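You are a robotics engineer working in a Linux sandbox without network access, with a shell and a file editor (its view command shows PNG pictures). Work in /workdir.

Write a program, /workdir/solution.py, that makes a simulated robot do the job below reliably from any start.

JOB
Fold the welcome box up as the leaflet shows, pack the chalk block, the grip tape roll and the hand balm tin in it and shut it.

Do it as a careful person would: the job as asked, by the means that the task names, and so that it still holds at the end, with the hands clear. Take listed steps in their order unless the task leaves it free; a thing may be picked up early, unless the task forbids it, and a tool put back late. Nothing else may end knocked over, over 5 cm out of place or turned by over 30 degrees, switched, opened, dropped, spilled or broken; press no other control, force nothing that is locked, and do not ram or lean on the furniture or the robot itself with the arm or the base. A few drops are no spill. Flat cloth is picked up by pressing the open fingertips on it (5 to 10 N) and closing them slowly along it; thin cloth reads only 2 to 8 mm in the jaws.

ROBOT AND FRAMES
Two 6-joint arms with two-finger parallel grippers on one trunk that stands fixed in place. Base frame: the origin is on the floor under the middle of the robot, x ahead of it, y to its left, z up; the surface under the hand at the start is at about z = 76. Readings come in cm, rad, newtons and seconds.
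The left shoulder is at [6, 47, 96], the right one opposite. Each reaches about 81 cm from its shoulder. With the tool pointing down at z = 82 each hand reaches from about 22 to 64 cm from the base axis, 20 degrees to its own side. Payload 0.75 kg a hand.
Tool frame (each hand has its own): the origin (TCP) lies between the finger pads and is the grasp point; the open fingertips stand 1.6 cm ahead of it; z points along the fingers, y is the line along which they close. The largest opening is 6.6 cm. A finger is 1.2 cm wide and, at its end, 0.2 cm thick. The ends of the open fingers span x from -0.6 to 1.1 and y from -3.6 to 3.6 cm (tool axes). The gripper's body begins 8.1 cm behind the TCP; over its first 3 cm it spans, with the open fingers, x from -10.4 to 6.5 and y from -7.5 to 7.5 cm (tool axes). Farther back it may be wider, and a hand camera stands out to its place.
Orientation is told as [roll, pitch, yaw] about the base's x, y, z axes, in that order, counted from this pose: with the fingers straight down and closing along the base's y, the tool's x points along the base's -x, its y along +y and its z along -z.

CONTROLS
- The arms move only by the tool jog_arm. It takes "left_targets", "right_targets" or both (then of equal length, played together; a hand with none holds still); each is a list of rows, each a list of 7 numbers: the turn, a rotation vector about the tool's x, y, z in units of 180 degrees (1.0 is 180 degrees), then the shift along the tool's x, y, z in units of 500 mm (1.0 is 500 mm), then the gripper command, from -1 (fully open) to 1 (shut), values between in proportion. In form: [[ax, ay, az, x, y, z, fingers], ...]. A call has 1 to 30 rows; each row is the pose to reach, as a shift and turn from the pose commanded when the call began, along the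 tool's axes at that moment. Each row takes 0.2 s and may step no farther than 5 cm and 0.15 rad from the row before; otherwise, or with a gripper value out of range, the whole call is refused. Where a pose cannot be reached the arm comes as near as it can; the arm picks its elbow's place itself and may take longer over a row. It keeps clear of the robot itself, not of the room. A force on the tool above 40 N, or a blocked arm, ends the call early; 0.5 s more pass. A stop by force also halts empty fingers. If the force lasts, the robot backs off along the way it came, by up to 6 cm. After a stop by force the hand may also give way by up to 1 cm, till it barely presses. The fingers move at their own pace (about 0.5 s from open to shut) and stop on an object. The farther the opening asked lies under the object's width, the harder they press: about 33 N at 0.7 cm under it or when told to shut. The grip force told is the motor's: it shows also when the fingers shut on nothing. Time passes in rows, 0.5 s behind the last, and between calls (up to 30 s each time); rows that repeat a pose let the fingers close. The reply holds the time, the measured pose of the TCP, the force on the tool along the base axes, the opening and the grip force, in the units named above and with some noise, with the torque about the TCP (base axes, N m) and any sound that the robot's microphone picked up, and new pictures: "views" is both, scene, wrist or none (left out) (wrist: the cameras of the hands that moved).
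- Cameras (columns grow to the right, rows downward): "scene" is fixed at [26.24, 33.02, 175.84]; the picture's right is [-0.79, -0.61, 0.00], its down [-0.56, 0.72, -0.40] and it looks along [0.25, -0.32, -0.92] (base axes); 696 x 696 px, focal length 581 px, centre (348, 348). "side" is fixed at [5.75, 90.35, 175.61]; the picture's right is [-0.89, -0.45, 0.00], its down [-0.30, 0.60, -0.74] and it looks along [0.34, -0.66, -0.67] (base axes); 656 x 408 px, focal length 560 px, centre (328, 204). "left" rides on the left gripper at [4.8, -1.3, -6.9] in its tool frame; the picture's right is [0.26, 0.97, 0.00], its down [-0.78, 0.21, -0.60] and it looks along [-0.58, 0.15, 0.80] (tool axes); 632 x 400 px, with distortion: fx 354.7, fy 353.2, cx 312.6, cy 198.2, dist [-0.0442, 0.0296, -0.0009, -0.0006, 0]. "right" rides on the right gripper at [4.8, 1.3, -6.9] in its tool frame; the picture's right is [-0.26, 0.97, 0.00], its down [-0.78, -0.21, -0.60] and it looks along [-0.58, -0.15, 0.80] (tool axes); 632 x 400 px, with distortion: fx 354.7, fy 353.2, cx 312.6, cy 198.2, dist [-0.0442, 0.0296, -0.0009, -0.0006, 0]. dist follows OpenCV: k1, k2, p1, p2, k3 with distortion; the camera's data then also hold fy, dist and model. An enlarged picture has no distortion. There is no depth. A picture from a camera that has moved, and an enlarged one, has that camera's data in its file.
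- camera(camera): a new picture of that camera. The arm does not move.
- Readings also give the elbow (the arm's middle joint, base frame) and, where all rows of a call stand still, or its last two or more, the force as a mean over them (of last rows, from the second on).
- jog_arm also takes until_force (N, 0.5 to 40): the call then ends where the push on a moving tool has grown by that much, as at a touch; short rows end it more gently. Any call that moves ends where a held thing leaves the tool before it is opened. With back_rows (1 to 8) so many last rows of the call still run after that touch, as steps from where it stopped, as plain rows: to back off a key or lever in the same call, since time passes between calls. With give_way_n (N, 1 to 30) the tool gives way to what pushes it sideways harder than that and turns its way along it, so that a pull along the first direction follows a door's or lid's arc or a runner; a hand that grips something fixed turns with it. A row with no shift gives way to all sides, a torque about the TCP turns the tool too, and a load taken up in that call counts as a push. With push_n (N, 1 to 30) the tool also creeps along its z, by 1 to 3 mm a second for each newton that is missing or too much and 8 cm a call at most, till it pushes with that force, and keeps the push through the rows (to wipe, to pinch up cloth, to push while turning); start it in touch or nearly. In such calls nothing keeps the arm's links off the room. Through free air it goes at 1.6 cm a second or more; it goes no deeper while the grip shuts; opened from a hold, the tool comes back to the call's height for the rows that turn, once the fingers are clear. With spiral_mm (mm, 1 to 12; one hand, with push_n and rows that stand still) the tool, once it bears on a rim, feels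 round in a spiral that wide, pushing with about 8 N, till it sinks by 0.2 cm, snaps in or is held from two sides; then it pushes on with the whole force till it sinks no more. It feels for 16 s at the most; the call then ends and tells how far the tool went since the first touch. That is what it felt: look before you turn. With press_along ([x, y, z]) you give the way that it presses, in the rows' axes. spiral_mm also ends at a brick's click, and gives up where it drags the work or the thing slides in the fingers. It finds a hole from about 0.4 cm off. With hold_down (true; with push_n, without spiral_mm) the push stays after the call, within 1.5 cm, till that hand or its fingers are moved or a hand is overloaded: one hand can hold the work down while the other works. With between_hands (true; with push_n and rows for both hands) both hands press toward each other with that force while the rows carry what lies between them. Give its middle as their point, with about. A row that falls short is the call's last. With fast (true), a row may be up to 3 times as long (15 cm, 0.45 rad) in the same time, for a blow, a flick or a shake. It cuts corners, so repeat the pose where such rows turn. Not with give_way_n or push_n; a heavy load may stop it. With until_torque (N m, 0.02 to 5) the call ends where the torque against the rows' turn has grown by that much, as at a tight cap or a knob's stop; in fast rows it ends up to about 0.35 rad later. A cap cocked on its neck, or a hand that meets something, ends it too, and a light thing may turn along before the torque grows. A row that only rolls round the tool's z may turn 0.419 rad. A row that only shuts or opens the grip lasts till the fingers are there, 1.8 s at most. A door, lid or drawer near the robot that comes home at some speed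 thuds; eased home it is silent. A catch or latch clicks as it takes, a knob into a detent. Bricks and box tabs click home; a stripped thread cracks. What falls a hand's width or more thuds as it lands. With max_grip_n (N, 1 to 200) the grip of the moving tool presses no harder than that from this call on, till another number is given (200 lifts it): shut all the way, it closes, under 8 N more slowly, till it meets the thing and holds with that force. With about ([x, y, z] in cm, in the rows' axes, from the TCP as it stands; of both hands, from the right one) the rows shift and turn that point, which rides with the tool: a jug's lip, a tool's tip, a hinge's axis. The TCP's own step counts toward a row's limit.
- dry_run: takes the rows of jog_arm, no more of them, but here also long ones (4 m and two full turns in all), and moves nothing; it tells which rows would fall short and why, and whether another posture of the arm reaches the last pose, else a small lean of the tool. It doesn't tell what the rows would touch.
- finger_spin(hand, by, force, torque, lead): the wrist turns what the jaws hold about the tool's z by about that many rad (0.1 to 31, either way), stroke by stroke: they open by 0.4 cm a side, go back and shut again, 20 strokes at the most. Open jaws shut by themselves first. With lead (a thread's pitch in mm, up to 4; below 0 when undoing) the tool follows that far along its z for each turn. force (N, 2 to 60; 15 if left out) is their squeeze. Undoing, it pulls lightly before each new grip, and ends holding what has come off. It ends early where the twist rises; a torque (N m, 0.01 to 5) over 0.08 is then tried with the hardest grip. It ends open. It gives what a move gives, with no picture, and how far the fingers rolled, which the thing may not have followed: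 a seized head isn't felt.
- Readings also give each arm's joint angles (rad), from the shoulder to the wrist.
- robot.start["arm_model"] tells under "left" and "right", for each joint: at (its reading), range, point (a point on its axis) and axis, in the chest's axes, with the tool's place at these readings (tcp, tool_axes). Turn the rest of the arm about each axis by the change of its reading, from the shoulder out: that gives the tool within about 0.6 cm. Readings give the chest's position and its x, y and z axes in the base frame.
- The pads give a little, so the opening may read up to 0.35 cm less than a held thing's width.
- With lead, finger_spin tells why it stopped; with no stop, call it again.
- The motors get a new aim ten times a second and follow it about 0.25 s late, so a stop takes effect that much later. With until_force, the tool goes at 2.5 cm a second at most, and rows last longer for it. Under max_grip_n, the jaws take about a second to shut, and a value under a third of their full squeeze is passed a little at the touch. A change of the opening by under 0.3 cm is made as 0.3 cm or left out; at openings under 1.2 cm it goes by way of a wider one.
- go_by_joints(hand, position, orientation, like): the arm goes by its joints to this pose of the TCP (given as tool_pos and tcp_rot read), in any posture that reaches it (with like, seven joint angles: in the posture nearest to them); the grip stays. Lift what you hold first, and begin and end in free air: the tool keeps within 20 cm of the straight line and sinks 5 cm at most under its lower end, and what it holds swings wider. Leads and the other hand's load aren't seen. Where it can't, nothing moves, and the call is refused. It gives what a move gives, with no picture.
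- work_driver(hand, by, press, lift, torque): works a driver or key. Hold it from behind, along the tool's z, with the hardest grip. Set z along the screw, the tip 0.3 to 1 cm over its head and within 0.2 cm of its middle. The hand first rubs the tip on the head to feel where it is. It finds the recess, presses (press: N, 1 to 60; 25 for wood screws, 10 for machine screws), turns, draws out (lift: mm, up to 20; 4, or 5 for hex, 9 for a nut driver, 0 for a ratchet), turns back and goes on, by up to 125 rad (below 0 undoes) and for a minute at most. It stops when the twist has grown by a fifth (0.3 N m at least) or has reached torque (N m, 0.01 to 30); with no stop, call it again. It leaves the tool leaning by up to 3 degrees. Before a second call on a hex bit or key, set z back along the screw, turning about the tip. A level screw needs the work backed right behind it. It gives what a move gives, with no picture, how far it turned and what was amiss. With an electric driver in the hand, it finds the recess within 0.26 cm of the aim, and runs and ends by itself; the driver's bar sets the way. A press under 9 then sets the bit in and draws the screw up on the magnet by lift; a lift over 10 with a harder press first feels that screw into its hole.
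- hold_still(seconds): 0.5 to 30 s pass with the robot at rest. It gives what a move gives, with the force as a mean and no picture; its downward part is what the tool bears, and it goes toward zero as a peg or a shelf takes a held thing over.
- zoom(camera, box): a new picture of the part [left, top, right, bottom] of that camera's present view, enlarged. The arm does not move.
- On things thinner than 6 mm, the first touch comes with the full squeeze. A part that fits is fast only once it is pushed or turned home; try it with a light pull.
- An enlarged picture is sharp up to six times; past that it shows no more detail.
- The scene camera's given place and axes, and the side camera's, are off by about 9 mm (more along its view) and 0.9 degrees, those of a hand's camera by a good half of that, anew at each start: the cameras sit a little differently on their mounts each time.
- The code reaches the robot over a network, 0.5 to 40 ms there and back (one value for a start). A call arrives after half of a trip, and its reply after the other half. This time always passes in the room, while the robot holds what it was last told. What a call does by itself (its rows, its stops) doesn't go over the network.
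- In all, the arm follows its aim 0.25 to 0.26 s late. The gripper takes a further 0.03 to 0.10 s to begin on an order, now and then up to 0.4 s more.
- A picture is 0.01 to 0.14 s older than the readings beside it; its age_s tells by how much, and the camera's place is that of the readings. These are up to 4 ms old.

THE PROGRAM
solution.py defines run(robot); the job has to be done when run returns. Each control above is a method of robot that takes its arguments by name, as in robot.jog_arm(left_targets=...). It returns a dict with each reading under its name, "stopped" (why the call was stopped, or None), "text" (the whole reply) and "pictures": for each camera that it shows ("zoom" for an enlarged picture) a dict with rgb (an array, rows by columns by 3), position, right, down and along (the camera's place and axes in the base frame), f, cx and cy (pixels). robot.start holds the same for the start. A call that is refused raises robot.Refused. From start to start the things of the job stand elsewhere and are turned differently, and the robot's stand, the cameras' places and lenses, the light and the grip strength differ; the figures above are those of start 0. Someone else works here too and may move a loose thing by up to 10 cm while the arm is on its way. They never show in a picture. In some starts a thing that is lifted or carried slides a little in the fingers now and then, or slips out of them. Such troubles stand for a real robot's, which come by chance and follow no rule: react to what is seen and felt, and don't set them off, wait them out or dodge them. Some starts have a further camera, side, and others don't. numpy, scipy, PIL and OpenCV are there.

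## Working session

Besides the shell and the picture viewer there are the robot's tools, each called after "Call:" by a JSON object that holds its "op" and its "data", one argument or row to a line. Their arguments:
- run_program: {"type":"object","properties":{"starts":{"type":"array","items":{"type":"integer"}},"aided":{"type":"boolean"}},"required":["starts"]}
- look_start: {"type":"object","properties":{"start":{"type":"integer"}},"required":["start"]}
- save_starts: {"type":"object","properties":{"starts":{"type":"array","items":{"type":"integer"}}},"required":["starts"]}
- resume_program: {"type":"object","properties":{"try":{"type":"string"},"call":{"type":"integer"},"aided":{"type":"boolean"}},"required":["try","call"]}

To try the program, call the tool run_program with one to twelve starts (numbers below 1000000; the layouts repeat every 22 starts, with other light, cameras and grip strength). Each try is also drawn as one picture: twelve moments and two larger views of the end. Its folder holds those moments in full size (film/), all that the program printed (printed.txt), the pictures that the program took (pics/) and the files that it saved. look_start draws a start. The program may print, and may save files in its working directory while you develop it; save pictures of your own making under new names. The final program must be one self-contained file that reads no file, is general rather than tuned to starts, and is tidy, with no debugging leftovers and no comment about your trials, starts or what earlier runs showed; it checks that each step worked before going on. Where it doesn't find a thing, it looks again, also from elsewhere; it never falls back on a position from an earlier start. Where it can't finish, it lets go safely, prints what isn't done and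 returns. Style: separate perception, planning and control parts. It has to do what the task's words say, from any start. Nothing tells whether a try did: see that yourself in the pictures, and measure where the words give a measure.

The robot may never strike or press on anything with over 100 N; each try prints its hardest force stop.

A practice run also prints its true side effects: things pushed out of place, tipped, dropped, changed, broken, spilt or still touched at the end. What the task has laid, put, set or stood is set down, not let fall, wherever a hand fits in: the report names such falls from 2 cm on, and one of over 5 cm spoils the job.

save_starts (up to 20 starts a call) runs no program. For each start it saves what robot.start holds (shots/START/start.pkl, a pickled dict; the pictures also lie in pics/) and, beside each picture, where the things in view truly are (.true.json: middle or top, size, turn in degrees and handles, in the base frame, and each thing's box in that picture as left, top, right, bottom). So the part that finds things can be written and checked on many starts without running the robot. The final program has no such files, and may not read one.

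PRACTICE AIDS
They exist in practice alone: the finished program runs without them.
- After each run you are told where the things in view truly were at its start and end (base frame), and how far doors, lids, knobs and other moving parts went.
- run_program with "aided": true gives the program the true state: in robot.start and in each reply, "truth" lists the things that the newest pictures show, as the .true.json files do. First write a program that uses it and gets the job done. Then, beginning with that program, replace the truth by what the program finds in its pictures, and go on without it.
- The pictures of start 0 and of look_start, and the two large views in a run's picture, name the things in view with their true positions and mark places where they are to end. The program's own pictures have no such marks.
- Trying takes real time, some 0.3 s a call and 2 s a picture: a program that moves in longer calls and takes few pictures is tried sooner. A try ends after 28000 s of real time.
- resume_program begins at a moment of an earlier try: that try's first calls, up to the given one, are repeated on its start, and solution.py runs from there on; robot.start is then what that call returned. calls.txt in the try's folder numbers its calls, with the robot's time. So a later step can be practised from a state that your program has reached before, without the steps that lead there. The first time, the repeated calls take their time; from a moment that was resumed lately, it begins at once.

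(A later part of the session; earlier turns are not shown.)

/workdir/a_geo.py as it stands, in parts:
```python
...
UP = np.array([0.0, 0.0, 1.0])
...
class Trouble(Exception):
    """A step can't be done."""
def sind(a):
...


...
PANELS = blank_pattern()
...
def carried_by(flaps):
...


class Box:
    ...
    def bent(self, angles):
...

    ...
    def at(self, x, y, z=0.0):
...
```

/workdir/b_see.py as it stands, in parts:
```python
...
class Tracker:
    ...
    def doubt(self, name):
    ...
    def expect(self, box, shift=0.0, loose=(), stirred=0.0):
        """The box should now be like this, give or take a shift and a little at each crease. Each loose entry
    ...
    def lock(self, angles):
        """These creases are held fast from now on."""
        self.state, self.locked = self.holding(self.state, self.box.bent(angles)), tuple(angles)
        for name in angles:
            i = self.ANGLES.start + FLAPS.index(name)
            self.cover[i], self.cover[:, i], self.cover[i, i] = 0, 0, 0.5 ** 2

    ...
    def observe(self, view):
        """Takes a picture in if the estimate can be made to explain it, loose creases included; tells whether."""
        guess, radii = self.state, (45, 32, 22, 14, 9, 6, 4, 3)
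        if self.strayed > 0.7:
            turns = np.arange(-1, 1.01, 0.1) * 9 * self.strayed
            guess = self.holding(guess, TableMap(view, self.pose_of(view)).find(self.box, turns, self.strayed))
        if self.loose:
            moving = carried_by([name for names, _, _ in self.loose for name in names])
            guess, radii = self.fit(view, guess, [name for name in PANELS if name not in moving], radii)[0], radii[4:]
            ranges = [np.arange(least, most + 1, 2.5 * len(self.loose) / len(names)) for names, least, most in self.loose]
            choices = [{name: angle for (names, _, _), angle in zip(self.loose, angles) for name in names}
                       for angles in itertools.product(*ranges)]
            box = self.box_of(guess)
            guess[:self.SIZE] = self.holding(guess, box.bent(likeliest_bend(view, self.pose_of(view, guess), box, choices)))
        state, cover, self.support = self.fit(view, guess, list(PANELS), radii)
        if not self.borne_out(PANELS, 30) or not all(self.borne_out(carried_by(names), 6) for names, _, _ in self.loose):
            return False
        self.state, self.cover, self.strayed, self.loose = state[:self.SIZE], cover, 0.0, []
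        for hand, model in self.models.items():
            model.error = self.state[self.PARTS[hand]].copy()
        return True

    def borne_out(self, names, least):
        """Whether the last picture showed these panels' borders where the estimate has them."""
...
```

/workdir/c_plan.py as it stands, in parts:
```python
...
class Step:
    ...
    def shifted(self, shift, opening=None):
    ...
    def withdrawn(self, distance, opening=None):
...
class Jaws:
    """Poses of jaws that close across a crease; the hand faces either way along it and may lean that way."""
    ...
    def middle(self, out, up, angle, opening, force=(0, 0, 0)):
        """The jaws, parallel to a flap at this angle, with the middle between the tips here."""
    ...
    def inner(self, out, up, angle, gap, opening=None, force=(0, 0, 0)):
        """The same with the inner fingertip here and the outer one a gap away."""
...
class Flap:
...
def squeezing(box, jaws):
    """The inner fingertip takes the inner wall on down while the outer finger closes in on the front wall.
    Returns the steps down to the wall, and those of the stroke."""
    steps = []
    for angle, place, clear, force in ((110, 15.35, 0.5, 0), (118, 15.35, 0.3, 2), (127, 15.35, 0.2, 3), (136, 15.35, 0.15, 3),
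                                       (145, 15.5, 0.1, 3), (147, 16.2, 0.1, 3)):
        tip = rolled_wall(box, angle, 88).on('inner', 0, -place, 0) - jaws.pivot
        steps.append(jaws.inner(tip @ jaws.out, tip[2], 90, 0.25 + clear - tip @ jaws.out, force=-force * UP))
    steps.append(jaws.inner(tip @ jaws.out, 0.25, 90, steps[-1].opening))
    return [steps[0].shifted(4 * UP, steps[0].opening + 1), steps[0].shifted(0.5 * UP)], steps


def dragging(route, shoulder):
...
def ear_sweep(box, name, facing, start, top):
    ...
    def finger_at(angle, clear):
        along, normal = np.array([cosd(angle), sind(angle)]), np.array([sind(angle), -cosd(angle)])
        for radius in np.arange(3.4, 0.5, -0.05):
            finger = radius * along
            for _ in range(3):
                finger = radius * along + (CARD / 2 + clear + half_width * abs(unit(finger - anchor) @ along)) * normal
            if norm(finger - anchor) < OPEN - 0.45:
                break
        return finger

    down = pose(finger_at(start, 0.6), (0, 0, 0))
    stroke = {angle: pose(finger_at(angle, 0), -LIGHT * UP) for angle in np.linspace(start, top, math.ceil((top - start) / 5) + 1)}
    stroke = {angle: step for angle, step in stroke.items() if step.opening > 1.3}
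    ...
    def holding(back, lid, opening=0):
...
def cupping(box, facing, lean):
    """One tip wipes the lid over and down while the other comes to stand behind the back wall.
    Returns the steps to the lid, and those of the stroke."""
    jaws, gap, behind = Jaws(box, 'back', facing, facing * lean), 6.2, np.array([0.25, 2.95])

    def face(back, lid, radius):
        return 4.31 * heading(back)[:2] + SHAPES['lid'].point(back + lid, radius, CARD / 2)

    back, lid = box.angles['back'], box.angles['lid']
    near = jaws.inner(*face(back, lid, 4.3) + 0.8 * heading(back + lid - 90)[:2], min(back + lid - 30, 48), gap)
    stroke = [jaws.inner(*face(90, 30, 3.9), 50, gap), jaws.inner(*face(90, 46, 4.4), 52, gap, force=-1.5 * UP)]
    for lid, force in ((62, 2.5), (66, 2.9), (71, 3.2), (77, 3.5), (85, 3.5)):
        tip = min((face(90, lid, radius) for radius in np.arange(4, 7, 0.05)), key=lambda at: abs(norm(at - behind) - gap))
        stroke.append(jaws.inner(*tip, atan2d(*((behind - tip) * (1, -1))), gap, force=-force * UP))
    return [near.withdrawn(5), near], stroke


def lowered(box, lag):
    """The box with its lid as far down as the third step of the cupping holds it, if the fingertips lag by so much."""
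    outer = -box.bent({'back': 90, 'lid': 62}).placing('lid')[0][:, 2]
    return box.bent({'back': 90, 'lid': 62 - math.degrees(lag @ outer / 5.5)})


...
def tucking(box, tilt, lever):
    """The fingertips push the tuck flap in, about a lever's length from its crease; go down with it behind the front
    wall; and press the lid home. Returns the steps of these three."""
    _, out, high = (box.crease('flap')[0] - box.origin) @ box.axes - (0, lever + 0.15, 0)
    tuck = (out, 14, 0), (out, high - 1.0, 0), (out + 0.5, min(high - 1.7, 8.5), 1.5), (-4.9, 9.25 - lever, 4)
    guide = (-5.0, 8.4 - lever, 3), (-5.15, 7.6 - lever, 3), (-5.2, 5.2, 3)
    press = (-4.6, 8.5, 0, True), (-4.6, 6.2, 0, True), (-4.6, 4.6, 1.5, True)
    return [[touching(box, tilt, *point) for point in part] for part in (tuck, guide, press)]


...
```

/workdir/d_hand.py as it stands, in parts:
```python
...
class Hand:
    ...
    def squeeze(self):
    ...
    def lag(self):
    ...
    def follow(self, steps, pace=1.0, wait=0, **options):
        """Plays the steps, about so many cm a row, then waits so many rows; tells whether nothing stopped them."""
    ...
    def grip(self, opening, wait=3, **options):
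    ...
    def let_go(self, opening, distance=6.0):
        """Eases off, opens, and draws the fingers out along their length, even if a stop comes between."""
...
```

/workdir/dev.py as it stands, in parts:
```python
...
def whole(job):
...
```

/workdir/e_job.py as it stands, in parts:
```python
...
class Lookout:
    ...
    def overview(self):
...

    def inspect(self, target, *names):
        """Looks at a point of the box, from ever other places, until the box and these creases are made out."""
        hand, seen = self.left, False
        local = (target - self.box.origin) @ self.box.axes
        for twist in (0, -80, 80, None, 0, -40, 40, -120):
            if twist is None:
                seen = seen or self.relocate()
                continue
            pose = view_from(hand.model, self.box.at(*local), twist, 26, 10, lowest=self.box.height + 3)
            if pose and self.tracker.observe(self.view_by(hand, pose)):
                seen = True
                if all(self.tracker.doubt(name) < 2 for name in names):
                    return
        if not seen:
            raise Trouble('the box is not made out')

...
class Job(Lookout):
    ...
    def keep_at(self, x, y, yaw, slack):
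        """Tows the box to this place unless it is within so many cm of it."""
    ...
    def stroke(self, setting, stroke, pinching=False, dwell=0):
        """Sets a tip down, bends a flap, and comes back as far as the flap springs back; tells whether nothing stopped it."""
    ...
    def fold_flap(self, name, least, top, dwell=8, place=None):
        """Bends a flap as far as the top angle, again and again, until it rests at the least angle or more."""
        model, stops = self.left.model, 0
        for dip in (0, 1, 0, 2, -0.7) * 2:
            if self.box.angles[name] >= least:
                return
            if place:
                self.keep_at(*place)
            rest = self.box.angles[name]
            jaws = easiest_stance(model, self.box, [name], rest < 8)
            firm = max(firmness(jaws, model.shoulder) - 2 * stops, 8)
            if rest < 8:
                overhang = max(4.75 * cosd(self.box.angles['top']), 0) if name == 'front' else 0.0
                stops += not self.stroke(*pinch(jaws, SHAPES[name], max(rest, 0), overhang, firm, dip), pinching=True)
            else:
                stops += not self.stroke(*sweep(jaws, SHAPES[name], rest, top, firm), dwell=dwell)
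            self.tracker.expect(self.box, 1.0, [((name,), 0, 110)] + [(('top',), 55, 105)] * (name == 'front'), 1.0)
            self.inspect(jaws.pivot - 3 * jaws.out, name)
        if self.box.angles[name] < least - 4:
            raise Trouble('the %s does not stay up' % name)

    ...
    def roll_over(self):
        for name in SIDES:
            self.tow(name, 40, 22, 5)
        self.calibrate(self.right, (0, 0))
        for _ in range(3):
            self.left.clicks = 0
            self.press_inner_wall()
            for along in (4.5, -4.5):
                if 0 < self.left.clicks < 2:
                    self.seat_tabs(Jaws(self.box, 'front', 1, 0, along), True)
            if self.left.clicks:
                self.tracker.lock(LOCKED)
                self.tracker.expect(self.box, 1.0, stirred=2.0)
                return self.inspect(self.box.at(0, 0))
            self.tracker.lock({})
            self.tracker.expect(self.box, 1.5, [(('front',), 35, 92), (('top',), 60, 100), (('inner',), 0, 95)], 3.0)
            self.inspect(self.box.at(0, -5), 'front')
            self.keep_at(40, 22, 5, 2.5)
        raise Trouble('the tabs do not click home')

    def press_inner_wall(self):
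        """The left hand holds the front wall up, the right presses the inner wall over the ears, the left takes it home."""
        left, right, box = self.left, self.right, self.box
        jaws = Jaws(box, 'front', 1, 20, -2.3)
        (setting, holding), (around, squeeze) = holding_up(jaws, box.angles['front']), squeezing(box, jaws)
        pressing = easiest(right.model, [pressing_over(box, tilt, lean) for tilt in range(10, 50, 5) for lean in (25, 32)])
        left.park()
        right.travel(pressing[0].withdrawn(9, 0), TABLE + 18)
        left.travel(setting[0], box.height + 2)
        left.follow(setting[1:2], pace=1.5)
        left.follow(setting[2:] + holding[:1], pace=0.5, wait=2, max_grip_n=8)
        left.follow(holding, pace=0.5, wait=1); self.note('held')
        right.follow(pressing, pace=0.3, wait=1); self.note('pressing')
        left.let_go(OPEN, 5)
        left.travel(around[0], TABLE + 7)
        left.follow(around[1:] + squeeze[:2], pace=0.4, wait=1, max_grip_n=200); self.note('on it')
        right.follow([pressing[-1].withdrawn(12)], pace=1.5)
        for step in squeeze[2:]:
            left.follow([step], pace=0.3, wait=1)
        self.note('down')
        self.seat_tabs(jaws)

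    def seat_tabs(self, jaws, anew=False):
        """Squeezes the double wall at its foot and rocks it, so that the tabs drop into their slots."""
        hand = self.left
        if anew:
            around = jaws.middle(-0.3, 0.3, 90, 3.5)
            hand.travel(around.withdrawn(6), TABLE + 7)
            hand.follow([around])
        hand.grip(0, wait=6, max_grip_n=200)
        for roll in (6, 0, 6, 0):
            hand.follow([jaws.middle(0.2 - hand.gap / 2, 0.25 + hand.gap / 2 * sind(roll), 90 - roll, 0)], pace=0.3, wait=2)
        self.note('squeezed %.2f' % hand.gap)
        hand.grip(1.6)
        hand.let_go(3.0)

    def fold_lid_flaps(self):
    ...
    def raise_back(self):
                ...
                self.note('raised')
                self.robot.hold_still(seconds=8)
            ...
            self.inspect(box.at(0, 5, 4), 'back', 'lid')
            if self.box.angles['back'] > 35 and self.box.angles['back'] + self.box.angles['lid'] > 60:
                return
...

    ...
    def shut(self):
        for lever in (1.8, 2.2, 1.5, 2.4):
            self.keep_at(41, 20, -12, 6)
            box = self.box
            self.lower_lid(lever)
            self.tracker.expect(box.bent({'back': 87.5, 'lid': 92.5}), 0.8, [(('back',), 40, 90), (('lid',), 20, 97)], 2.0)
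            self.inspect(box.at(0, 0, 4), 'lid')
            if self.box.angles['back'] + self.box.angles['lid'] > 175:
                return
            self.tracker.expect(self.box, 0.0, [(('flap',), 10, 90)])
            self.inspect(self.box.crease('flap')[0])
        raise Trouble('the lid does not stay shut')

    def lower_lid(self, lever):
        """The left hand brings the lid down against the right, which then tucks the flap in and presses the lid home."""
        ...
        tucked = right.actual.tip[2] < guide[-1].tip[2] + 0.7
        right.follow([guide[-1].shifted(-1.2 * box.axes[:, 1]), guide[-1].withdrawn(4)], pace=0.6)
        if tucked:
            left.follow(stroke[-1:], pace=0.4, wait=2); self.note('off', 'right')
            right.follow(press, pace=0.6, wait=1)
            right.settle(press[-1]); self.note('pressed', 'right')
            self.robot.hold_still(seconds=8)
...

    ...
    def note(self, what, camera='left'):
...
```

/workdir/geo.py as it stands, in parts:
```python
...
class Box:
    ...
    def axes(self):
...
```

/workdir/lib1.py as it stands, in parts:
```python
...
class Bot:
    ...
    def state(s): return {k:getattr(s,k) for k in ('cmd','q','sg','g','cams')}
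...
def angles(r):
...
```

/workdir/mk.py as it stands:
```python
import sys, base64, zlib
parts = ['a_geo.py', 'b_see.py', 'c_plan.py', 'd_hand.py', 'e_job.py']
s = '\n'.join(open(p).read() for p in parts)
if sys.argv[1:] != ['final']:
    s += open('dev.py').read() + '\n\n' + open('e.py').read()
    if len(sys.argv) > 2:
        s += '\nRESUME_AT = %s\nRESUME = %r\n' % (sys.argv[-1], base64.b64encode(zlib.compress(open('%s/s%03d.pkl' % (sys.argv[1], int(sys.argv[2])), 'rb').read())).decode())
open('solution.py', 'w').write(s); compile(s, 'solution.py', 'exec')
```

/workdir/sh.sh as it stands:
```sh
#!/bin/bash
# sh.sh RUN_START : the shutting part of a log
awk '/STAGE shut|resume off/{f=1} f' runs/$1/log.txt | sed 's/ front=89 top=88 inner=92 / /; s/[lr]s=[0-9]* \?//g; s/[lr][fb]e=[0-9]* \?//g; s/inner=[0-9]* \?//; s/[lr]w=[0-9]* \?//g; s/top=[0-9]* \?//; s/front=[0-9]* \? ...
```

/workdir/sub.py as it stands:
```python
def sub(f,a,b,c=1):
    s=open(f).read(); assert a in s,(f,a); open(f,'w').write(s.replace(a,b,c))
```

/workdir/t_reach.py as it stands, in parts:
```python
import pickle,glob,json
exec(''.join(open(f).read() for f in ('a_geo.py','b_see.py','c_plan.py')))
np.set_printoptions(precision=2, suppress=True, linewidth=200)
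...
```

View /workdir/v/m.png

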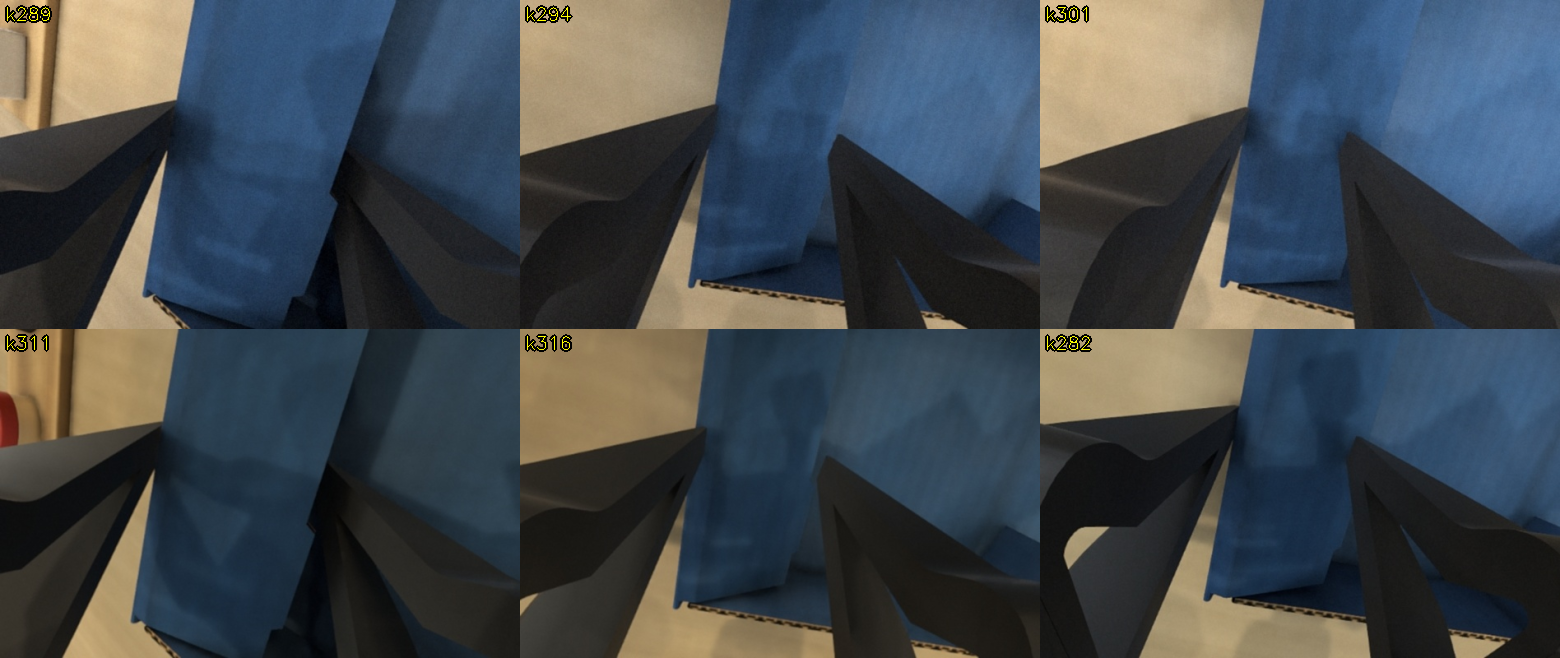

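```bash
cd /workdir && for s in 2 13; do echo "-- $s"; awk '/STAGE fold_lid/{f=1} /STAGE raise/{f=0} f' runs/071_start$s/log.txt | sed 's/[lr]s=[0-9]* \?//g; s/[lr][fb]e=[0-9]* \?//g; s/inner=[0-9]* \?//g; s/top=[0-9]* \?//g; s/front=[0-9]* \?//g' | awk '/stopped/{print p; print substr($0,1,100); next} /note|see/{print} {p=$0}' | cut -c1-130 | head -24; done
```

```text
-- 2
314 t760 see left ok [176 176] [41.8 26.  -2.6] | true [40.9, 26.2] -2.0  
319 note bent to 57 [40.3, 26.1, 76.2] -2.0 0 rw=60 
324 t789 see left ok [89 89] [41.1 25.8 -1. ] rw=25? | true [40.1, 26.1] -1.0  rw=27 
326 t794 see left ok [161 162] [41.  25.8 -1.2] rw=26 | true [40.1, 26.1] -1.0  rw=27 
329 t801 see left ok [117 117] [41.  25.8 -1.2] rw=27 | true [40.1, 26.1] -1.0  rw=27 
335 note bent to 150 [39.9, 26.2, 76.2] -1.0 0 rw=150 
341 t837 see left ok [79 80] [40.7 26.  -0.6] rw=87 | true [39.8, 26.2] -1.0  rw=87 
349 t858 see left ok [178 179] [44.8 26.  -7.7] rw=87 | true [43.9, 26.3] -8.0  
349 t858 see left ok [178 179] [44.8 26.  -7.7] rw=87 | true [43.9, 26.3] -8.0  
  >> 351 stopped in row 9 (left hand): the force on the tool passed its limit at 40 N (the readings 
352 note bent to 57 [44.2, 26.2, 76.2] -8.0 0 rw=87 
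358 t874 see left ok [185 185] [45.1 26.  -8. ] lw=2 rw=87 | true [44.2, 26.2] -8.0  rw=87 
360 t878 see left ok [232 235] [45.1 26.  -8.1] rw=87 | true [44.2, 26.2] -8.0  rw=87 
363 t886 see left ok [101 101] [45.1 26.  -8.1] rw=87 | true [44.2, 26.2] -8.0  rw=87 
363 t886 see left ok [101 101] [45.1 26.  -8.1] rw=87 | true [44.2, 26.2] -8.0  rw=87 
  >> 366 stopped in row 9 (left hand): the force on the tool passed its limit at 40 N (the readings 
367 note bent to 57 [44.2, 26.2, 76.2] -8.0 0 rw=87 
373 t906 see left ok [178 178] [45.1 26.  -8. ] lw=2 rw=87 | true [44.2, 26.2] -8.0  rw=87 
375 t911 see left ok [240 242] [45.1 26.  -8.1] rw=87 | true [44.2, 26.2] -8.0  rw=87 
378 t918 see left ok [102 102] [45.1 26.  -8.1] rw=87 | true [44.2, 26.2] -8.0  rw=87 
384 note bent to 57 [45.3, 26.1, 76.2] -8.0 0 lw=54 rw=87 
389 t951 see left ok [194 194] [46.5 25.7 -8.6] lw=24 rw=87 | true [45.6, 26.0] -8.0  lw=23 rw=87 
395 note bent to 150 [45.6, 26.0, 76.2] -8.0 0 lw=150 rw=87 
401 t988 see left ok [259 260] [ 46.7  25.4 -10.1] lw=89 rw=87 | true [45.8, 25.6] -10.0  lw=89 rw=87 
-- 13
322 t778 see left ok [191 193] [42.  25.8 -3.3] | true [41.0, 25.7] -3.0  
327 note bent to 57 [41.2, 25.6, 76.2] -4.0 0 
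331 t806 see left ok [90 90] [42.  25.8 -3.2] | true [40.9, 25.6] -3.0  
336 note bent to 58 [39.2, 25.7, 76.2] -3.0 0 rw=48 
341 t836 see left ok [103 103] [40.  25.8 -3.2] rw=17? | true [39.0, 25.7] -3.0  rw=19 
343 t840 see left ok [151 152] [40.  25.8 -3.2] rw=17 | true [39.0, 25.7] -3.0  rw=19 
346 t848 see left ok [120 120] [40.  25.8 -3.2] rw=19 | true [39.0, 25.7] -3.0  rw=19 
352 note bent to 98 [39.0, 25.7, 76.2] -3.0 0 rw=103 
358 t879 see left ok [92 92] [39.9 25.5 -0.8] rw=60 | true [38.9, 25.4] -1.0  rw=59 
364 note bent to 150 [38.9, 25.4, 76.2] -1.0 0 rw=147 
370 t915 see left ok [91 91] [39.6 25.1  3.1] rw=88 | true [38.6, 25.0] 3.0  rw=88 
378 t936 see left ok [192 193] [45.1 26.  -8.5] rw=88 | true [44.1, 25.9] -9.0  
   380 l lag [-0.21  0.09  0.07] F [-24.9, 3.4, 30.9] w 6.6 gf 1.5
  >> 381 stopped in row 1 (left hand): the force on the tool passed its limit at 40 N (the readings 
382 note bent to 57 [44.5, 25.8, 76.2] -9.0 0 rw=87 
388 t953 see left ok [189 189] [45.5 25.9 -9. ] lw=2 rw=87 | true [44.5, 25.8] -9.0  rw=87 
390 t958 see left ok [244 284] [45.5 25.9 -9.1] rw=87 | true [44.5, 25.8] -9.0  rw=87 
393 t965 see left ok [103 104] [45.5 25.9 -9.1] rw=88 | true [44.5, 25.8] -9.0  rw=87 
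393 t965 see left ok [103 104] [45.5 25.9 -9.1] rw=88 | true [44.5, 25.8] -9.0  rw=87 
  >> 396 stopped in row 9 (left hand): the force on the tool passed its limit at 40 N (the readings 
397 note bent to 57 [44.5, 25.8, 76.2] -9.0 0 rw=87 
403 t986 see left ok [180 180] [45.5 25.9 -9. ] lw=2 rw=87 | true [44.5, 25.8] -9.0  rw=87 
405 t990 see left ok [245 300] [45.5 25.9 -9.1] rw=87 | true [44.5, 25.8] -9.0  rw=87 
408 t998 see left ok [105 105] [45.5 25.9 -9.1] rw=88 | true [44.5, 25.8] -9.0  rw=87 
```

```bash
cd /workdir && mkdir -p old/v071 && cp a_geo.py b_see.py c_plan.py d_hand.py e_job.py dev.py old/v071/ && cat > p.py <<'EOF'
from sub import sub
# tracker: loose creases that a picture does not show stay loose
sub('b_see.py', """        if not self.borne_out(PANELS, 30) or not all(self.borne_out(carried_by(names), 6) for names, _, _ in self.loose):
            return False
        self.state, self.cover, self.strayed, self.loose = state[:self.SIZE], cover, 0.0, []
""", """        if not self.borne_out(PANELS, 30) or not all(self.borne_out(carried_by(names), 0) for names, _, _ in self.loose):
            return False
        self.loose = [entry for entry in self.loose if not self.borne_out(carried_by(entry[0]), 6)]
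        self.state, self.cover, self.strayed = state[:self.SIZE], cover, 0.0
        self.expect(self.box, loose=self.loose)
""")
sub('b_see.py', """        self.state, self.locked = self.holding(self.state, self.box.bent(angles)), tuple(angles)
""", """        self.state, self.locked = self.holding(self.state, self.box.bent(angles)), tuple(angles)
        self.loose = [entry for entry in self.loose if entry[0][0] not in angles]
""")
sub('b_see.py', """        \"\"\"Takes a picture in if the estimate can be made to explain it, loose creases included; tells whether.\"\"\"""",
"""        \"\"\"Takes a picture in if the estimate can be made to explain it, and tells whether. Loose creases that it
        doesn't show stay loose.\"\"\"""")
sub('c_plan.py', """    steps.append(jaws.inner(tip @ jaws.out, 0.25, 90, steps[-1].opening))
    return [steps[0].shifted(4 * UP, steps[0].opening + 1), steps[0].shifted(0.5 * UP)], steps
""", """    steps.append(jaws.inner(tip @ jaws.out, 0.25, 90, steps[-1].opening))
    wide = steps[0].shifted(0.65 * jaws.out, steps[0].opening + 1.3)
    return [wide.shifted(4 * UP), wide.shifted(0.2 * UP), steps[0].shifted(0.2 * UP)], steps
""")
sub('c_plan.py', "((62, 2.5), (66, 2.9), (71, 3.2), (77, 3.5), (85, 3.5))", "((62, 2.5), (66, 2.9), (71, 3.2), (77, 3.5), (82, 4.5), (85, 3.5))")
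sub('c_plan.py', """    \"\"\"The box with its lid as far down as the third step of the cupping holds it, if the fingertips lag by so much.\"\"\"
""", """    \"\"\"The box with its lid as far down as the third step of the cupping holds it, if the fingertips lag by so much,
    unless it stands lower by itself.\"\"\"
""")
sub('c_plan.py', "    return box.bent({'back': 90, 'lid': 62 - math.degrees(lag @ outer / 5.5)})",
 "    return box.bent({'back': 90, 'lid': max(62 - math.degrees(lag @ outer / 5.5), box.closure - 90)})")
sub('c_plan.py', """    _, out, high = (box.crease('flap')[0] - box.origin) @ box.axes - (0, lever + 0.15, 0)
    tuck = (out, 14, 0), (out, high - 1.0, 0), (out + 0.5, min(high - 1.7, 8.5), 1.5), (-4.9, 9.25 - lever, 4)
    guide = (-5.0, 8.4 - lever, 3), (-5.15, 7.6 - lever, 3), (-5.2, 5.2, 3)
""", """    _, y, z = (box.crease('flap')[0] - box.origin) @ box.axes
    out = y - lever - 0.15
    tuck = [(out, 14, 0), (out, max(z - 1.0, 5.5), 0), (out + 0.5, np.clip(z - 1.7, 5.5, 8.5), 1.5)]
    guide = [(min(deep, y + 0.55), max(min(crease, z) - lever, 5.2), force)
             for deep, crease, force in ((-4.9, 9.25, 4), (-5.0, 8.4, 3), (-5.15, 7.6, 3), (-5.2, 0, 3))]
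    tuck.append(guide.pop(0))
""")
sub('e_job.py', """            self.keep_at(41, 20, -12, 6)
            box = self.box
            self.lower_lid(lever)""", """            if self.box.closure < 110:
                self.keep_at(41, 20, -12, 6)
            box = self.box
            self.lower_lid(lever)""")
sub('e_job.py', "            if self.box.angles['back'] + self.box.angles['lid'] > 175:", "            if self.box.closure > 177:")
sub('e_job.py', "self.box.angles['back'] + self.box.angles['lid'] > 60:", "self.box.closure > 60:")
sub('e_job.py', """        right.follow([guide[-1].shifted(-1.2 * box.axes[:, 1]), guide[-1].withdrawn(4)], pace=0.6)
""", """        if tucked:
            left.follow(stroke[-2:-1], pace=0.4, wait=2); self.note('deeper', 'right')
        right.follow([guide[-1].shifted(-1.2 * box.axes[:, 1]), guide[-1].withdrawn(4)], pace=0.6)
""")
sub('e_job.py', "- 2 * stops, 8)", "- 3 * stops, 8)")
sub('e_job.py', """        for _ in range(3):
            self.left.clicks = 0
            self.press_inner_wall()
            for along in (4.5, -4.5):
                if 0 < self.left.clicks < 2:
                    self.seat_tabs(Jaws(self.box, 'front', 1, 0, along), True)
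            if self.left.clicks:
""", """        for _ in range(3):
            if not self.left.clicks and self.press_inner_wall():
                for along in (4.5, -4.5, 4.5, -4.5):
                    if self.left.clicks < 2:
                        self.seat_tabs(Jaws(self.box, 'front', 1, 0, along), True)
            if self.left.clicks:
""")
sub('e_job.py', "(('inner',), 0, 95)], 3.0)", "(('inner',), 0, 105)], 3.0)")
sub('e_job.py', """the right presses the inner wall over the ears, the left takes it home.\"\"\"""",
"""the right presses the inner wall over the ears, the left takes it home.
        Tells whether the inner wall came down.\"\"\"""")
sub('e_job.py', """        left.follow(around[1:] + squeeze[:2], pace=0.4, wait=1, max_grip_n=200); self.note('on it')
        right.follow([pressing[-1].withdrawn(12)], pace=1.5)
        for step in squeeze[2:]:
            left.follow([step], pace=0.3, wait=1)
        self.note('down')
        self.seat_tabs(jaws)
""", """        self.note('above')
        left.follow(around[1:2], pace=0.4, wait=1, max_grip_n=200); self.note('wide')
        left.follow(around[2:] + squeeze[:2], pace=0.3, wait=1); self.note('on it')
        right.follow([pressing[-1].withdrawn(12)], pace=1.5)
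        for step in squeeze[2:]:
            if left.lag[2] > 0.9:
                left.let_go(left.gap + 1)
                return False
            left.follow([step], pace=0.3, wait=1)
        self.note('down')
        return self.seat_tabs(jaws)
""")
sub('e_job.py', """so that the tabs drop into their slots.\"\"\"""", """so that the tabs drop into their slots as it is let go.
        Tells whether the jaws closed on both walls.\"\"\"""")
sub('e_job.py', """        for roll in (6, 0, 6, 0):
            hand.follow([jaws.middle(0.2 - hand.gap / 2, 0.25 + hand.gap / 2 * sind(roll), 90 - roll, 0)], pace=0.3, wait=2)
        self.note('squeezed %.2f' % hand.gap)
        hand.grip(1.6)
        hand.let_go(3.0)
""", """        for rocks in range(5):
            if rocks >= 2 and hand.gap < 0.9:
                break
            for roll in (6, 0):
                hand.follow([jaws.middle(0.2 - hand.gap / 2, 0.25 + hand.gap / 2 * sind(roll), 90 - roll, 0)], pace=0.3, wait=2)
        self.note('squeezed %.2f' % hand.gap)
        closed = 0.6 < hand.gap < 1.3
        hand.grip(hand.gap + 0.8)
        hand.let_go(hand.gap + 1.4)
        return closed
""")
EOF
python3 p.py; sed -n 135,175p a_geo.py; grep -n "angles\['back'\]" *.py | grep -v "^t_\|^solution\|^e_shut\|^e_roll\|^lib\|^p.py" | cut -c1-170; ls runs/071_start5/s2*.pkl runs/071_start14/s5*.pkl
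```

```text
        self._placings = {'base': (self.axes, self.origin)}

    @property
    def height(self):
        return max(self.on(name, x, y)[2] for name, panel in PANELS.items() for x, y in panel[3]) + CARD / 2

    def bent(self, angles):
        return Box(*self.origin[:2], self.yaw, {**self.angles, **angles})

    def moved(self, x, y, yaw):
        return Box(x, y, yaw, self.angles)

    def at(self, x, y, z=0.0):
        return self.origin + self.axes @ np.array([x, y, z], float)

    def placing(self, name):
        """The rotation and the shift that take a point of the flat pattern into the base frame."""
        if name not in self._placings:
            parent, crease, outward, _ = PANELS[name]
            axes, shift = self.placing(parent)
            fold = about([outward[1], -outward[0], 0], self.angles[name])
            pivot = np.array([*crease, CARD / 2])
            self._placings[name] = axes @ fold, shift + axes @ (pivot - fold @ pivot)
        return self._placings[name]

    def on(self, name, x, y, z=CARD / 2):
        axes, shift = self.placing(name)
        return shift + axes @ np.array([x, y, z], float)

    def crease(self, name):
        """A flap's crease: its middle, its axis, and the way that the flap points when it is unbent."""
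        parent, crease, outward, _ = PANELS[name]
        axes, _ = self.placing(parent)
        return self.on(parent, *crease), axes @ [outward[1], -outward[0], 0], axes @ [*outward, 0]


# ----------------------------------------------------------------------------------------------
# Model of the goods
# ----------------------------------------------------------------------------------------------

CHALK, ROLL, TIN = 'chalk block', 'grip tape roll', 'hand balm tin'
c_plan.py:320:        angle = box.angles['flap'] - 0.14 * max(back + lid - box.angles['back'] - box.angles['lid'], 0)
c_plan.py:327:    start = box.angles['back'], box.angles['lid']
c_plan.py:340:    back, lid = box.angles['back'], box.angles['lid']
e_job.py:303:            if self.box.angles['back'] < 15:
e_job.py:326:            if self.box.angles['back'] > 35 and self.box.closure > 60:
runs/071_start14/s524.pkl
runs/071_start14/s555.pkl
runs/071_start14/s586.pkl
runs/071_start14/s587.pkl
runs/071_start5/s210.pkl
runs/071_start5/s223.pkl
runs/071_start5/s233.pkl
runs/071_start5/s247.pkl
runs/071_start5/s255.pkl
runs/071_start5/s263.pkl
```

```bash
cd /workdir && cat > p.py <<'EOF'
from sub import sub
sub('a_geo.py', """    def bent(self, angles):
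""", """    @property
    def closure(self):
        \"\"\"How far the lid has turned: 180 is shut.\"\"\"
        return self.angles['back'] + self.angles['lid']

    def bent(self, angles):
""")
sub('c_plan.py', "max(back + lid - box.angles['back'] - box.angles['lid'], 0)", "max(back + lid - box.closure, 0)")
sub('e_job.py', """        if not seen:
            raise Trouble('the box is not made out')""", """        if not seen or any(self.tracker.doubt(name) > 5 for name in names):
            raise Trouble('the box is not made out')""")
EOF
python3 p.py; cat > e.py <<'EOF'
LAX = True
def trial(job):
    job.shut(); overview(job)
EOF
python3 mk.py runs/071_start14 629 && echo ok
```

```text
ok
```

Call:
{"op": "resume_program", "data": {
  "try": "071_start14",
  "call": 629,
  "aided": true
}}

```text
start 14: the program ran to its end; ended at 1610 s after 46 calls; force stops 0; side effects: none; picture: runs/072_start14/film.png
truly, at the start (base frame, cm): welcome box middle [43.1, 10.0, 76.1], turned 15.0 degrees; chalk block middle [31.9, -15.8, 78.3], turned 9.0 degrees; welcome box inside top [43.0, 10.2, 76.3], turned 15.0 degrees; grip tape roll middle [40.8, -15.0, 78.1], turned 5.0 degrees; hand balm tin middle [49.8, -14.3, 78.1], turned 5.0 degrees; goods board middle [40.8, -15.0, 76.4], turned 5.0 degrees; welcome box left side middle [32.6, 7.2, 76.1], turned to -0.0 degrees (shut 90.0, open 0.0); welcome box left back ear middle [30.3, 16.2, 76.1], turned to 0.0 degrees (shut 90.0, open 0.0); welcome box left front ear middle [35.1, -2.0, 76.1], turned to -0.0 degrees (shut 90.0, open 0.0); welcome box inner wall middle [46.7, -3.8, 76.1], turned to 0.0 degrees (shut 90.0, open 0.0); welcome box left lid wing middle [28.9, 25.3, 76.1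], turned to 0.0 degrees (shut 90.0, open 0.0); welcome box back wall middle [40.7, 19.0, 76.1], turned to -0.0 degrees (shut 90.0, open 0.0); welcome box wall top middle [46.1, -1.4, 76.1], turned to 0.0 degrees (shut 90.0, open 0.0); welcome box front wall middle [45.5, 1.0, 76.1], turned to -0.0 degrees (shut 90.0, open 0.0); table box left latch middle [58.7, -32.7, 87.9], turned to 148.0 degrees (shut 0.0, open 150.0); welcome box lid middle [38.4, 27.5, 76.1], turned to -0.0 degrees (shut 90.0, open 0.0)
truly, at the end (base frame, cm): welcome box middle [41.9, 19.8, 76.1], turned -11.0 degrees; chalk block middle [42.3, 22.9, 77.7], turned 80.0 degrees; welcome box inside top [41.9, 20.0, 76.3], turned -11.0 degrees; grip tape roll middle [45.9, 17.7, 77.6], turned 41.0 degrees; hand balm tin middle [36.8, 19.5, 77.5], turned 47.0 degrees; welcome box wall top middle [40.6, 13.1, 80.4], turned to 95.0 degrees (shut 90.0, open 0.0); welcome box lid middle [42.0, 20.5, 80.1], turned to 95.6 degrees (shut 90.0, open 0.0); welcome box inner wall middle [40.7, 13.5, 78.3], turned to 84.0 degrees (shut 90.0, open 0.0); welcome box front wall middle [40.5, 12.8, 78.3], turned to 89.3 degrees (shut 90.0, open 0.0); welcome box lid flap middle [40.8, 13.9, 78.1], turned to 83.9 degrees (shut 90.0, open 0.0); welcome box left front ear middle [34.8, 14.2, 78.3], turned to 89.5 degrees (shut 90.0, open 0.0); welcome box right front ear middle [46.4, 12.0, 78.3], turned to 89.5 degrees (shut 90.0, open 0.0); welcome box left lid wing middle [33.9, 21.8, 78.5], turned to 88.7 degrees (shut 90.0, open 0.0); welcome box left side middle [33.4, 21.4, 78.3], turned to 89.8 degrees (shut 90.0, open 0.0); welcome box right lid wing middle [50.0, 18.8, 78.5], turned to 89.0 degrees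 (shut 90.0, open 0.0); welcome box right side middle [50.4, 18.2, 78.3], turned to 89.8 degrees (shut 90.0, open 0.0)
truly, parts that move: welcome box left side turns from 90 (shut) to 0 (open) degrees: -0 at the start, -0 to 136.3 on the way, 89.8 at the end; welcome box left back ear turns from 90 (shut) to 0 (open) degrees: 0 at the start, -3.9 to 141 on the way, 89.3 at the end; welcome box left front ear turns from 90 (shut) to 0 (open) degrees: -0 at the start, -3.9 to 142.2 on the way, 89.5 at the end; welcome box inner wall turns from 90 (shut) to 0 (open) degrees: 0 at the start, -1 to 108 on the way, 84 at the end; welcome box left lid wing turns from 90 (shut) to 0 (open) degrees: 0 at the start, 0 to 151.4 on the way, 88.7 at the end; welcome box back wall turns from 90 (shut) to 0 (open) degrees: -0 at the start, -1.2 to 90.6 on the way, 87.2 at the end; welcome box wall top turns from 90 (shut) to 0 (open) degrees: 0 at the start, 0 to 158.1 on the way, 95 at the end; welcome box front wall turns from 90 (shut) to 0 (open) degrees: -0 at the start, -0.2 to 89.9 on the way, 89.3 at the end
```

```bash
cd /workdir; X=' lag' ./sh.sh 072_start14 | head -20; cat > e.py <<'EOF'
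def trial(job):
    whole(job); overview(job)
EOF
python3 mk.py
```

```text
resume off [ 0.93 -0.49  0.  ] -1 {'flap': 14}
638 note lid 62 [41.5, 19.9, 76.1] -10.0 0 back=86 flap=87 lid=80 
641 note flap in [41.6, 19.9, 76.1] -10.0 0 flap=108 back=85 lid=76 
644 note lowered [41.7, 20.0, 76.1] -10.0 0 flap=106 back=85 lid=77 
647 note lowered [41.8, 20.0, 76.1] -10.0 0 flap=108 back=85 lid=80 
650 note lowered [41.9, 20.1, 76.1] -10.0 0 flap=111 back=86 lid=83 
654 note settled [41.9, 20.1, 76.1] -10.0 0 flap=112 back=86 lid=82 
656 note deeper [41.9, 20.1, 76.1] -10.0 0 flap=120 back=86 lid=85 
659 note off [41.8, 19.9, 76.1] -10.0 0 back=87 lid=87 flap=90 
661 note pressed [41.8, 19.9, 76.1] -10.0 0 flap=84 back=87 lid=95 
669 t1596 see left FAIL [ 93 127] [ 41.4  20.3 -10.4] back=88? lid=92? flap=74 ? ? | true [41.9, 19.8] -11.0  lid=96 flap=84 back=
671 t1601 see left FAIL [157 177] [ 41.4  20.3 -10.4] back=88? lid=92? flap=74 ? ? | true [41.9, 19.8] -11.0  lid=96 back=87 flap=
674 t1610 see left ok [172 184] [ 41.7  20.3 -10.3] back=87 lid=92 flap=74 ? ? | true [41.9, 19.8] -11.0  lid=96 flap=84 
675 over  lid=96 flap=84 
```

```bash
cd /workdir && python3 montage.py v/m.png 3 520 runs/072_start14/k669.jpg runs/072_start14/k671.jpg runs/072_start14/k674.jpg; for s in 1 2 3 4 5 6 9 13 19 20; do awk '/note pressed/{f=1} f' runs/071_start$s/log.txt | grep " see " | sed 's/[lr]s=[0-9]* \?//g; s/[lr][fb]e=[0-9]* \?//g; s/inner=[0-9]* \?//g; s/top=[0-9]* \?//g; s/front=[0-9]* \?//g' | cut -c1-100; done
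```

```text
642 t1543 see left ok [147 185] [41.2 20.1 -9.8] back=88 lid=93 flap=46 lw=88 rw=89 | true [41.2, 20
600 t1418 see left FAIL [114 135] [ 41.   20.1 -10.6] back=88? lid=92? flap=53? lw=90 rw=85 | true [
602 t1423 see left ok [163 169] [ 41.   20.1 -10.8] back=87 lid=90 flap=53? lw=90 rw=85 | true [40.1
579 t1407 see left FAIL [109 123] [ 41.1  20.4 -10.1] back=88? lid=92? flap=44 lw=88? rw=91 | true [
581 t1412 see left ok [191 195] [ 41.   20.4 -10.1] back=87 lid=91 flap=46 lw=88? rw=91 | true [41.2
601 t1450 see left FAIL [109 133] [ 41.   20.  -10.6] back=88? lid=92? flap=53? lw=89 rw=88 | true [
603 t1455 see left ok [158 180] [ 41.2  19.9 -10.5] back=88 lid=89 flap=53 lw=89 rw=88 | true [41.1,
627 t1503 see left FAIL [106 142] [ 41.1  20.2 -10.4] back=88? lid=92? flap=45 lw=88 rw=92 | true [4
629 t1508 see left ok [139 150] [ 41.   20.1 -10.1] back=87 lid=91 flap=46 lw=88 rw=92 | true [41.0,
655 t1613 see left ok [162 176] [ 41.6  19.9 -12.1] back=88 lid=96 flap=44 lw=86 rw=85 | true [41.1,
638 t1563 see left FAIL [132 159] [41.7 20.3 -9.3] back=88? lid=92? flap=46 lw=90 rw=86? | true [42.
640 t1568 see left FAIL [158 180] [41.7 20.3 -9.3] back=88? lid=92? flap=46 lw=90 rw=86? | true [42.
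643 t1576 see left FAIL [ 91 130] [41.7 20.3 -9.3] back=88? lid=92? flap=46 lw=90 rw=86? | true [42.
646 t1580 see scene ok [267 288] [42.1 20.1 -9.3] back=94? lid=94 flap=46? lw=90? rw=86? | true [42.
648 t1586 see left ok [120 139] [42.1 20.2 -9.4] back=87 lid=98 flap=46? lw=90? rw=86? | true [42.3,
649 t1564 see left ok [129 151] [ 41.4  19.9 -12.6] back=88 lid=94? flap=46 lw=88 rw=87 | true [40.3
651 t1569 see left ok [150 167] [ 41.4  19.9 -12.6] back=88 lid=94? flap=46 lw=88 rw=87 | true [40.3
654 t1577 see left ok [164 168] [ 41.4  19.9 -12.6] back=88 lid=108 flap=47 lw=88 rw=87 | true [40.3
683 t1654 see left ok [147 181] [ 41.3  20.2 -10.5] back=88 lid=93 flap=51 lw=86 rw=88 | true [41.6,
735 t1718 see left FAIL [123 153] [ 41.1  20.2 -10.2] back=88? lid=92? flap=47 lw=89 rw=90 | true [4
737 t1723 see left FAIL [152 173] [ 41.1  20.2 -10.2] back=88? lid=92? flap=47 lw=89 rw=90 | true [4
740 t1731 see left ok [ 97 122] [41.3 20.6 -9.8] back=93? lid=102? flap=48 lw=89 rw=90 | true [41.4,
742 t1736 see left ok [100 128] [41.2 20.2 -9.8] back=88 lid=107 flap=48 lw=89 rw=90 | true [41.4, 2
```

View /workdir/v/m.png

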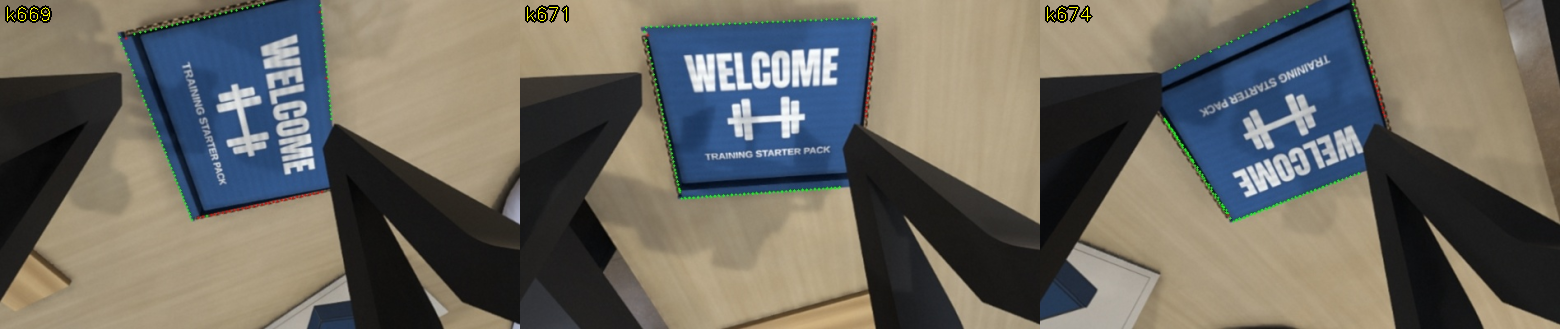

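```bash
cd /workdir && cat > p.py <<'EOF'
from sub import sub
sub('e_job.py', "    def inspect(self, target, *names):", "    def inspect(self, target, *names, lean=10):")
sub('e_job.py', "twist, 26, 10, lowest=self.box.height + 3)", "twist, 26, lean, lowest=self.box.height + 3)")
sub('e_job.py', """            self.tracker.expect(box.bent({'back': 87.5, 'lid': 92.5}), 0.8, [(('back',), 40, 90), (('lid',), 20, 97)], 2.0)
            self.inspect(box.at(0, 0, 4), 'lid')
            if self.box.closure > 177:
                return
            self.tracker.expect(self.box, 0.0, [(('flap',), 10, 90)])
            self.inspect(self.box.crease('flap')[0])
""", """            self.tracker.expect(box.bent({'back': 87, 'lid': 95, 'flap': 85}), 0.8,
                                [(('back',), 42, 87), (('lid',), 20, 95), (('flap',), 40, 85)], 2.0)
            self.inspect(box.at(0, 0, 4), 'lid', lean=-20)
            if self.box.closure > 177:
                return
""")
EOF
python3 p.py; cat > e.py <<'EOF'
LAX = True
def look(job):
    for i in range(2):
        box = job.box
        job.tracker.expect(box.bent({'back': 87, 'lid': 95, 'flap': 85}), 0.8, [(('back',), 42, 87), (('lid',), 20, 95), (('flap',), 40, 85)], 2.0)
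        job.inspect(box.at(0, 0, 4), 'lid', lean=-20 - 10 * i)
def trial(job):
    look(job); job.shut(); look(job); overview(job)
EOF
python3 mk.py runs/071_start14 629 && echo ok
```

```text
ok
```

Call:
{"op": "resume_program", "data": {
  "try": "071_start14",
  "call": 629,
  "aided": true
}}

```text
start 14: the program ran to its end; ended at 1608 s after 48 calls; force stops 0; side effects: none; picture: runs/073_start14/film.png
truly, at the start (base frame, cm): welcome box middle [43.1, 10.0, 76.1], turned 15.0 degrees; chalk block middle [31.9, -15.8, 78.3], turned 9.0 degrees; welcome box inside top [43.0, 10.2, 76.3], turned 15.0 degrees; grip tape roll middle [40.8, -15.0, 78.1], turned 5.0 degrees; hand balm tin middle [49.8, -14.3, 78.1], turned 5.0 degrees; goods board middle [40.8, -15.0, 76.4], turned 5.0 degrees; welcome box left side middle [32.6, 7.2, 76.1], turned to -0.0 degrees (shut 90.0, open 0.0); welcome box left back ear middle [30.3, 16.2, 76.1], turned to 0.0 degrees (shut 90.0, open 0.0); welcome box left front ear middle [35.1, -2.0, 76.1], turned to -0.0 degrees (shut 90.0, open 0.0); welcome box inner wall middle [46.7, -3.8, 76.1], turned to 0.0 degrees (shut 90.0, open 0.0); welcome box left lid wing middle [28.9, 25.3, 76.1], turned to 0.0 degrees (shut 90.0, open 0.0); welcome box back wall middle [40.7, 19.0, 76.1], turned to -0.0 degrees (shut 90.0, open 0.0); welcome box wall top middle [46.1, -1.4, 76.1], turned to 0.0 degrees (shut 90.0, open 0.0); welcome box front wall middle [45.5, 1.0, 76.1], turned to -0.0 degrees (shut 90.0, open 0.0); table box left latch middle [58.7, -32.7, 87.9], turned to 148.0 degrees (shut 0.0, open 150.0); welcome box lid middle [38.4, 27.5, 76.1], turned to -0.0 degrees (shut 90.0, open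 0.0)
truly, at the end (base frame, cm): welcome box middle [41.8, 19.7, 76.1], turned -10.0 degrees; welcome box inside top [41.9, 19.9, 76.3], turned -10.0 degrees; welcome box left lid wing middle [33.8, 21.7, 78.5], turned to 88.8 degrees (shut 90.0, open 0.0); welcome box left side middle [33.3, 21.2, 78.3], turned to 89.8 degrees (shut 90.0, open 0.0); welcome box left back ear middle [36.9, 27.5, 78.3], turned to 89.3 degrees (shut 90.0, open 0.0); welcome box lid middle [42.0, 20.4, 80.1], turned to 95.6 degrees (shut 90.0, open 0.0); welcome box back wall middle [43.1, 26.8, 78.3], turned to 87.2 degrees (shut 90.0, open 0.0); welcome box wall top middle [40.6, 12.9, 80.4], turned to 95.0 degrees (shut 90.0, open 0.0); welcome box lid flap middle [40.8, 13.8, 78.1], turned to 83.9 degrees (shut 90.0, open 0.0); welcome box inner wall middle [40.7, 13.3, 78.3], turned to 84.0 degrees (shut 90.0, open 0.0); welcome box front wall middle [40.5, 12.6, 78.3], turned to 89.3 degrees (shut 90.0, open 0.0); welcome box right back ear middle [49.2, 25.3, 78.3], turned to 89.3 degrees (shut 90.0, open 0.0); welcome box right lid wing middle [50.0, 18.7, 78.5], turned to 89.2 degrees (shut 90.0, open 0.0); welcome box right side middle [50.4, 18.1, 78.3], turned to 89.8 degrees (shut 90.0, open 0.0); teal t-shirt middle [34.8, -63.5, 79.0], its own corners (two of the hem, then the upper outer ends) [[27.1, -61.5, 76.2], [33.7, -66.4, 76.5], [33.6, -72.1, 76.1], [29.3, -54.6, 76.1]], the middle of its top edge [44.7, -66.0, 76.9], 18% lying open; kitchen scale middle [58.0, -81.0, 76.9], turned -90.0 degrees
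truly, parts that move: welcome box left side turns from 90 (shut) to 0 (open) degrees: -0 at the start, -0 to 89.8 on the way, 89.8 at the end; welcome box left back ear turns from 90 (shut) to 0 (open) degrees: 0 at the start, 0 to 89.3 on the way, 89.3 at the end; welcome box left front ear turns from 90 (shut) to 0 (open) degrees: -0 at the start, -0 to -0 on the way, -0 at the end; welcome box inner wall turns from 90 (shut) to 0 (open) degrees: 0 at the start, 0 to 84 on the way, 84 at the end; welcome box left lid wing turns from 90 (shut) to 0 (open) degrees: 0 at the start, 0 to 89.2 on the way, 88.8 at the end; welcome box back wall turns from 90 (shut) to 0 (open) degrees: -0 at the start, -0 to 87.3 on the way, 87.2 at the end; welcome box wall top turns from 90 (shut) to 0 (open) degrees: 0 at the start, 0 to 95 on the way, 95 at the end; welcome box front wall turns from 90 (shut) to 0 (open) degrees: -0 at the start, -0 to 89.3 on the way, 89.3 at the end
```

```bash
cd /workdir; X=' lag' W=110 ./sh.sh 073_start14 | grep -v lowered | head -24; python3 montage.py v/m.png 3 520 $(grep " see " runs/073_start14/log.txt | awk '{printf "runs/073_start14/k%s.jpg ", $1}' | cut -d' ' -f1-6)
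```

```text
resume off [ 0.93 -0.49  0.  ] -1 {'flap': 14}
633 t1523 see left ok [192 220] [ 41.2  19.3 -10.4] back=73 lid=93 flap=62? ? | true [41.5, 19.8] -11.0  lid=8
635 t1526 see left ok [222 224] [ 41.4  20.2 -10.6] back=85 lid=81 flap=78 ? ? ? | true [41.5, 19.8] -11.0  li
642 note lid 62 [41.5, 19.8, 76.1] -11.0 0 flap=87 back=86 lid=80 
646 note flap in [41.5, 19.9, 76.1] -11.0 0 flap=108 back=85 lid=76 
657 note settled [41.8, 20.0, 76.1] -11.0 0 flap=114 back=86 lid=83 
659 note deeper [41.8, 20.0, 76.1] -11.0 0 flap=122 back=86 lid=85 
662 note off [41.8, 19.7, 76.1] -10.0 0 back=86 lid=88 flap=90 
664 note pressed [41.8, 19.7, 76.1] -10.0 0 flap=84 back=87 lid=96 
672 t1601 see left ok [259 262] [ 41.8  20.1 -10.3] back=87 lid=95 flap=77? ? ? ? | true [41.8, 19.7] -10.0  l
674 t1604 see left ok [246 247] [ 41.8  20.1 -10.3] back=87 lid=95 flap=70? ? ? ? ? | true [41.8, 19.7] -10.0 
676 t1607 see left ok [268 269] [ 41.8  20.1 -10.2] back=87 lid=94 flap=40? ? ? ? | true [41.8, 19.7] -10.0  l
677 over  lid=96 back=87 flap=84 
```

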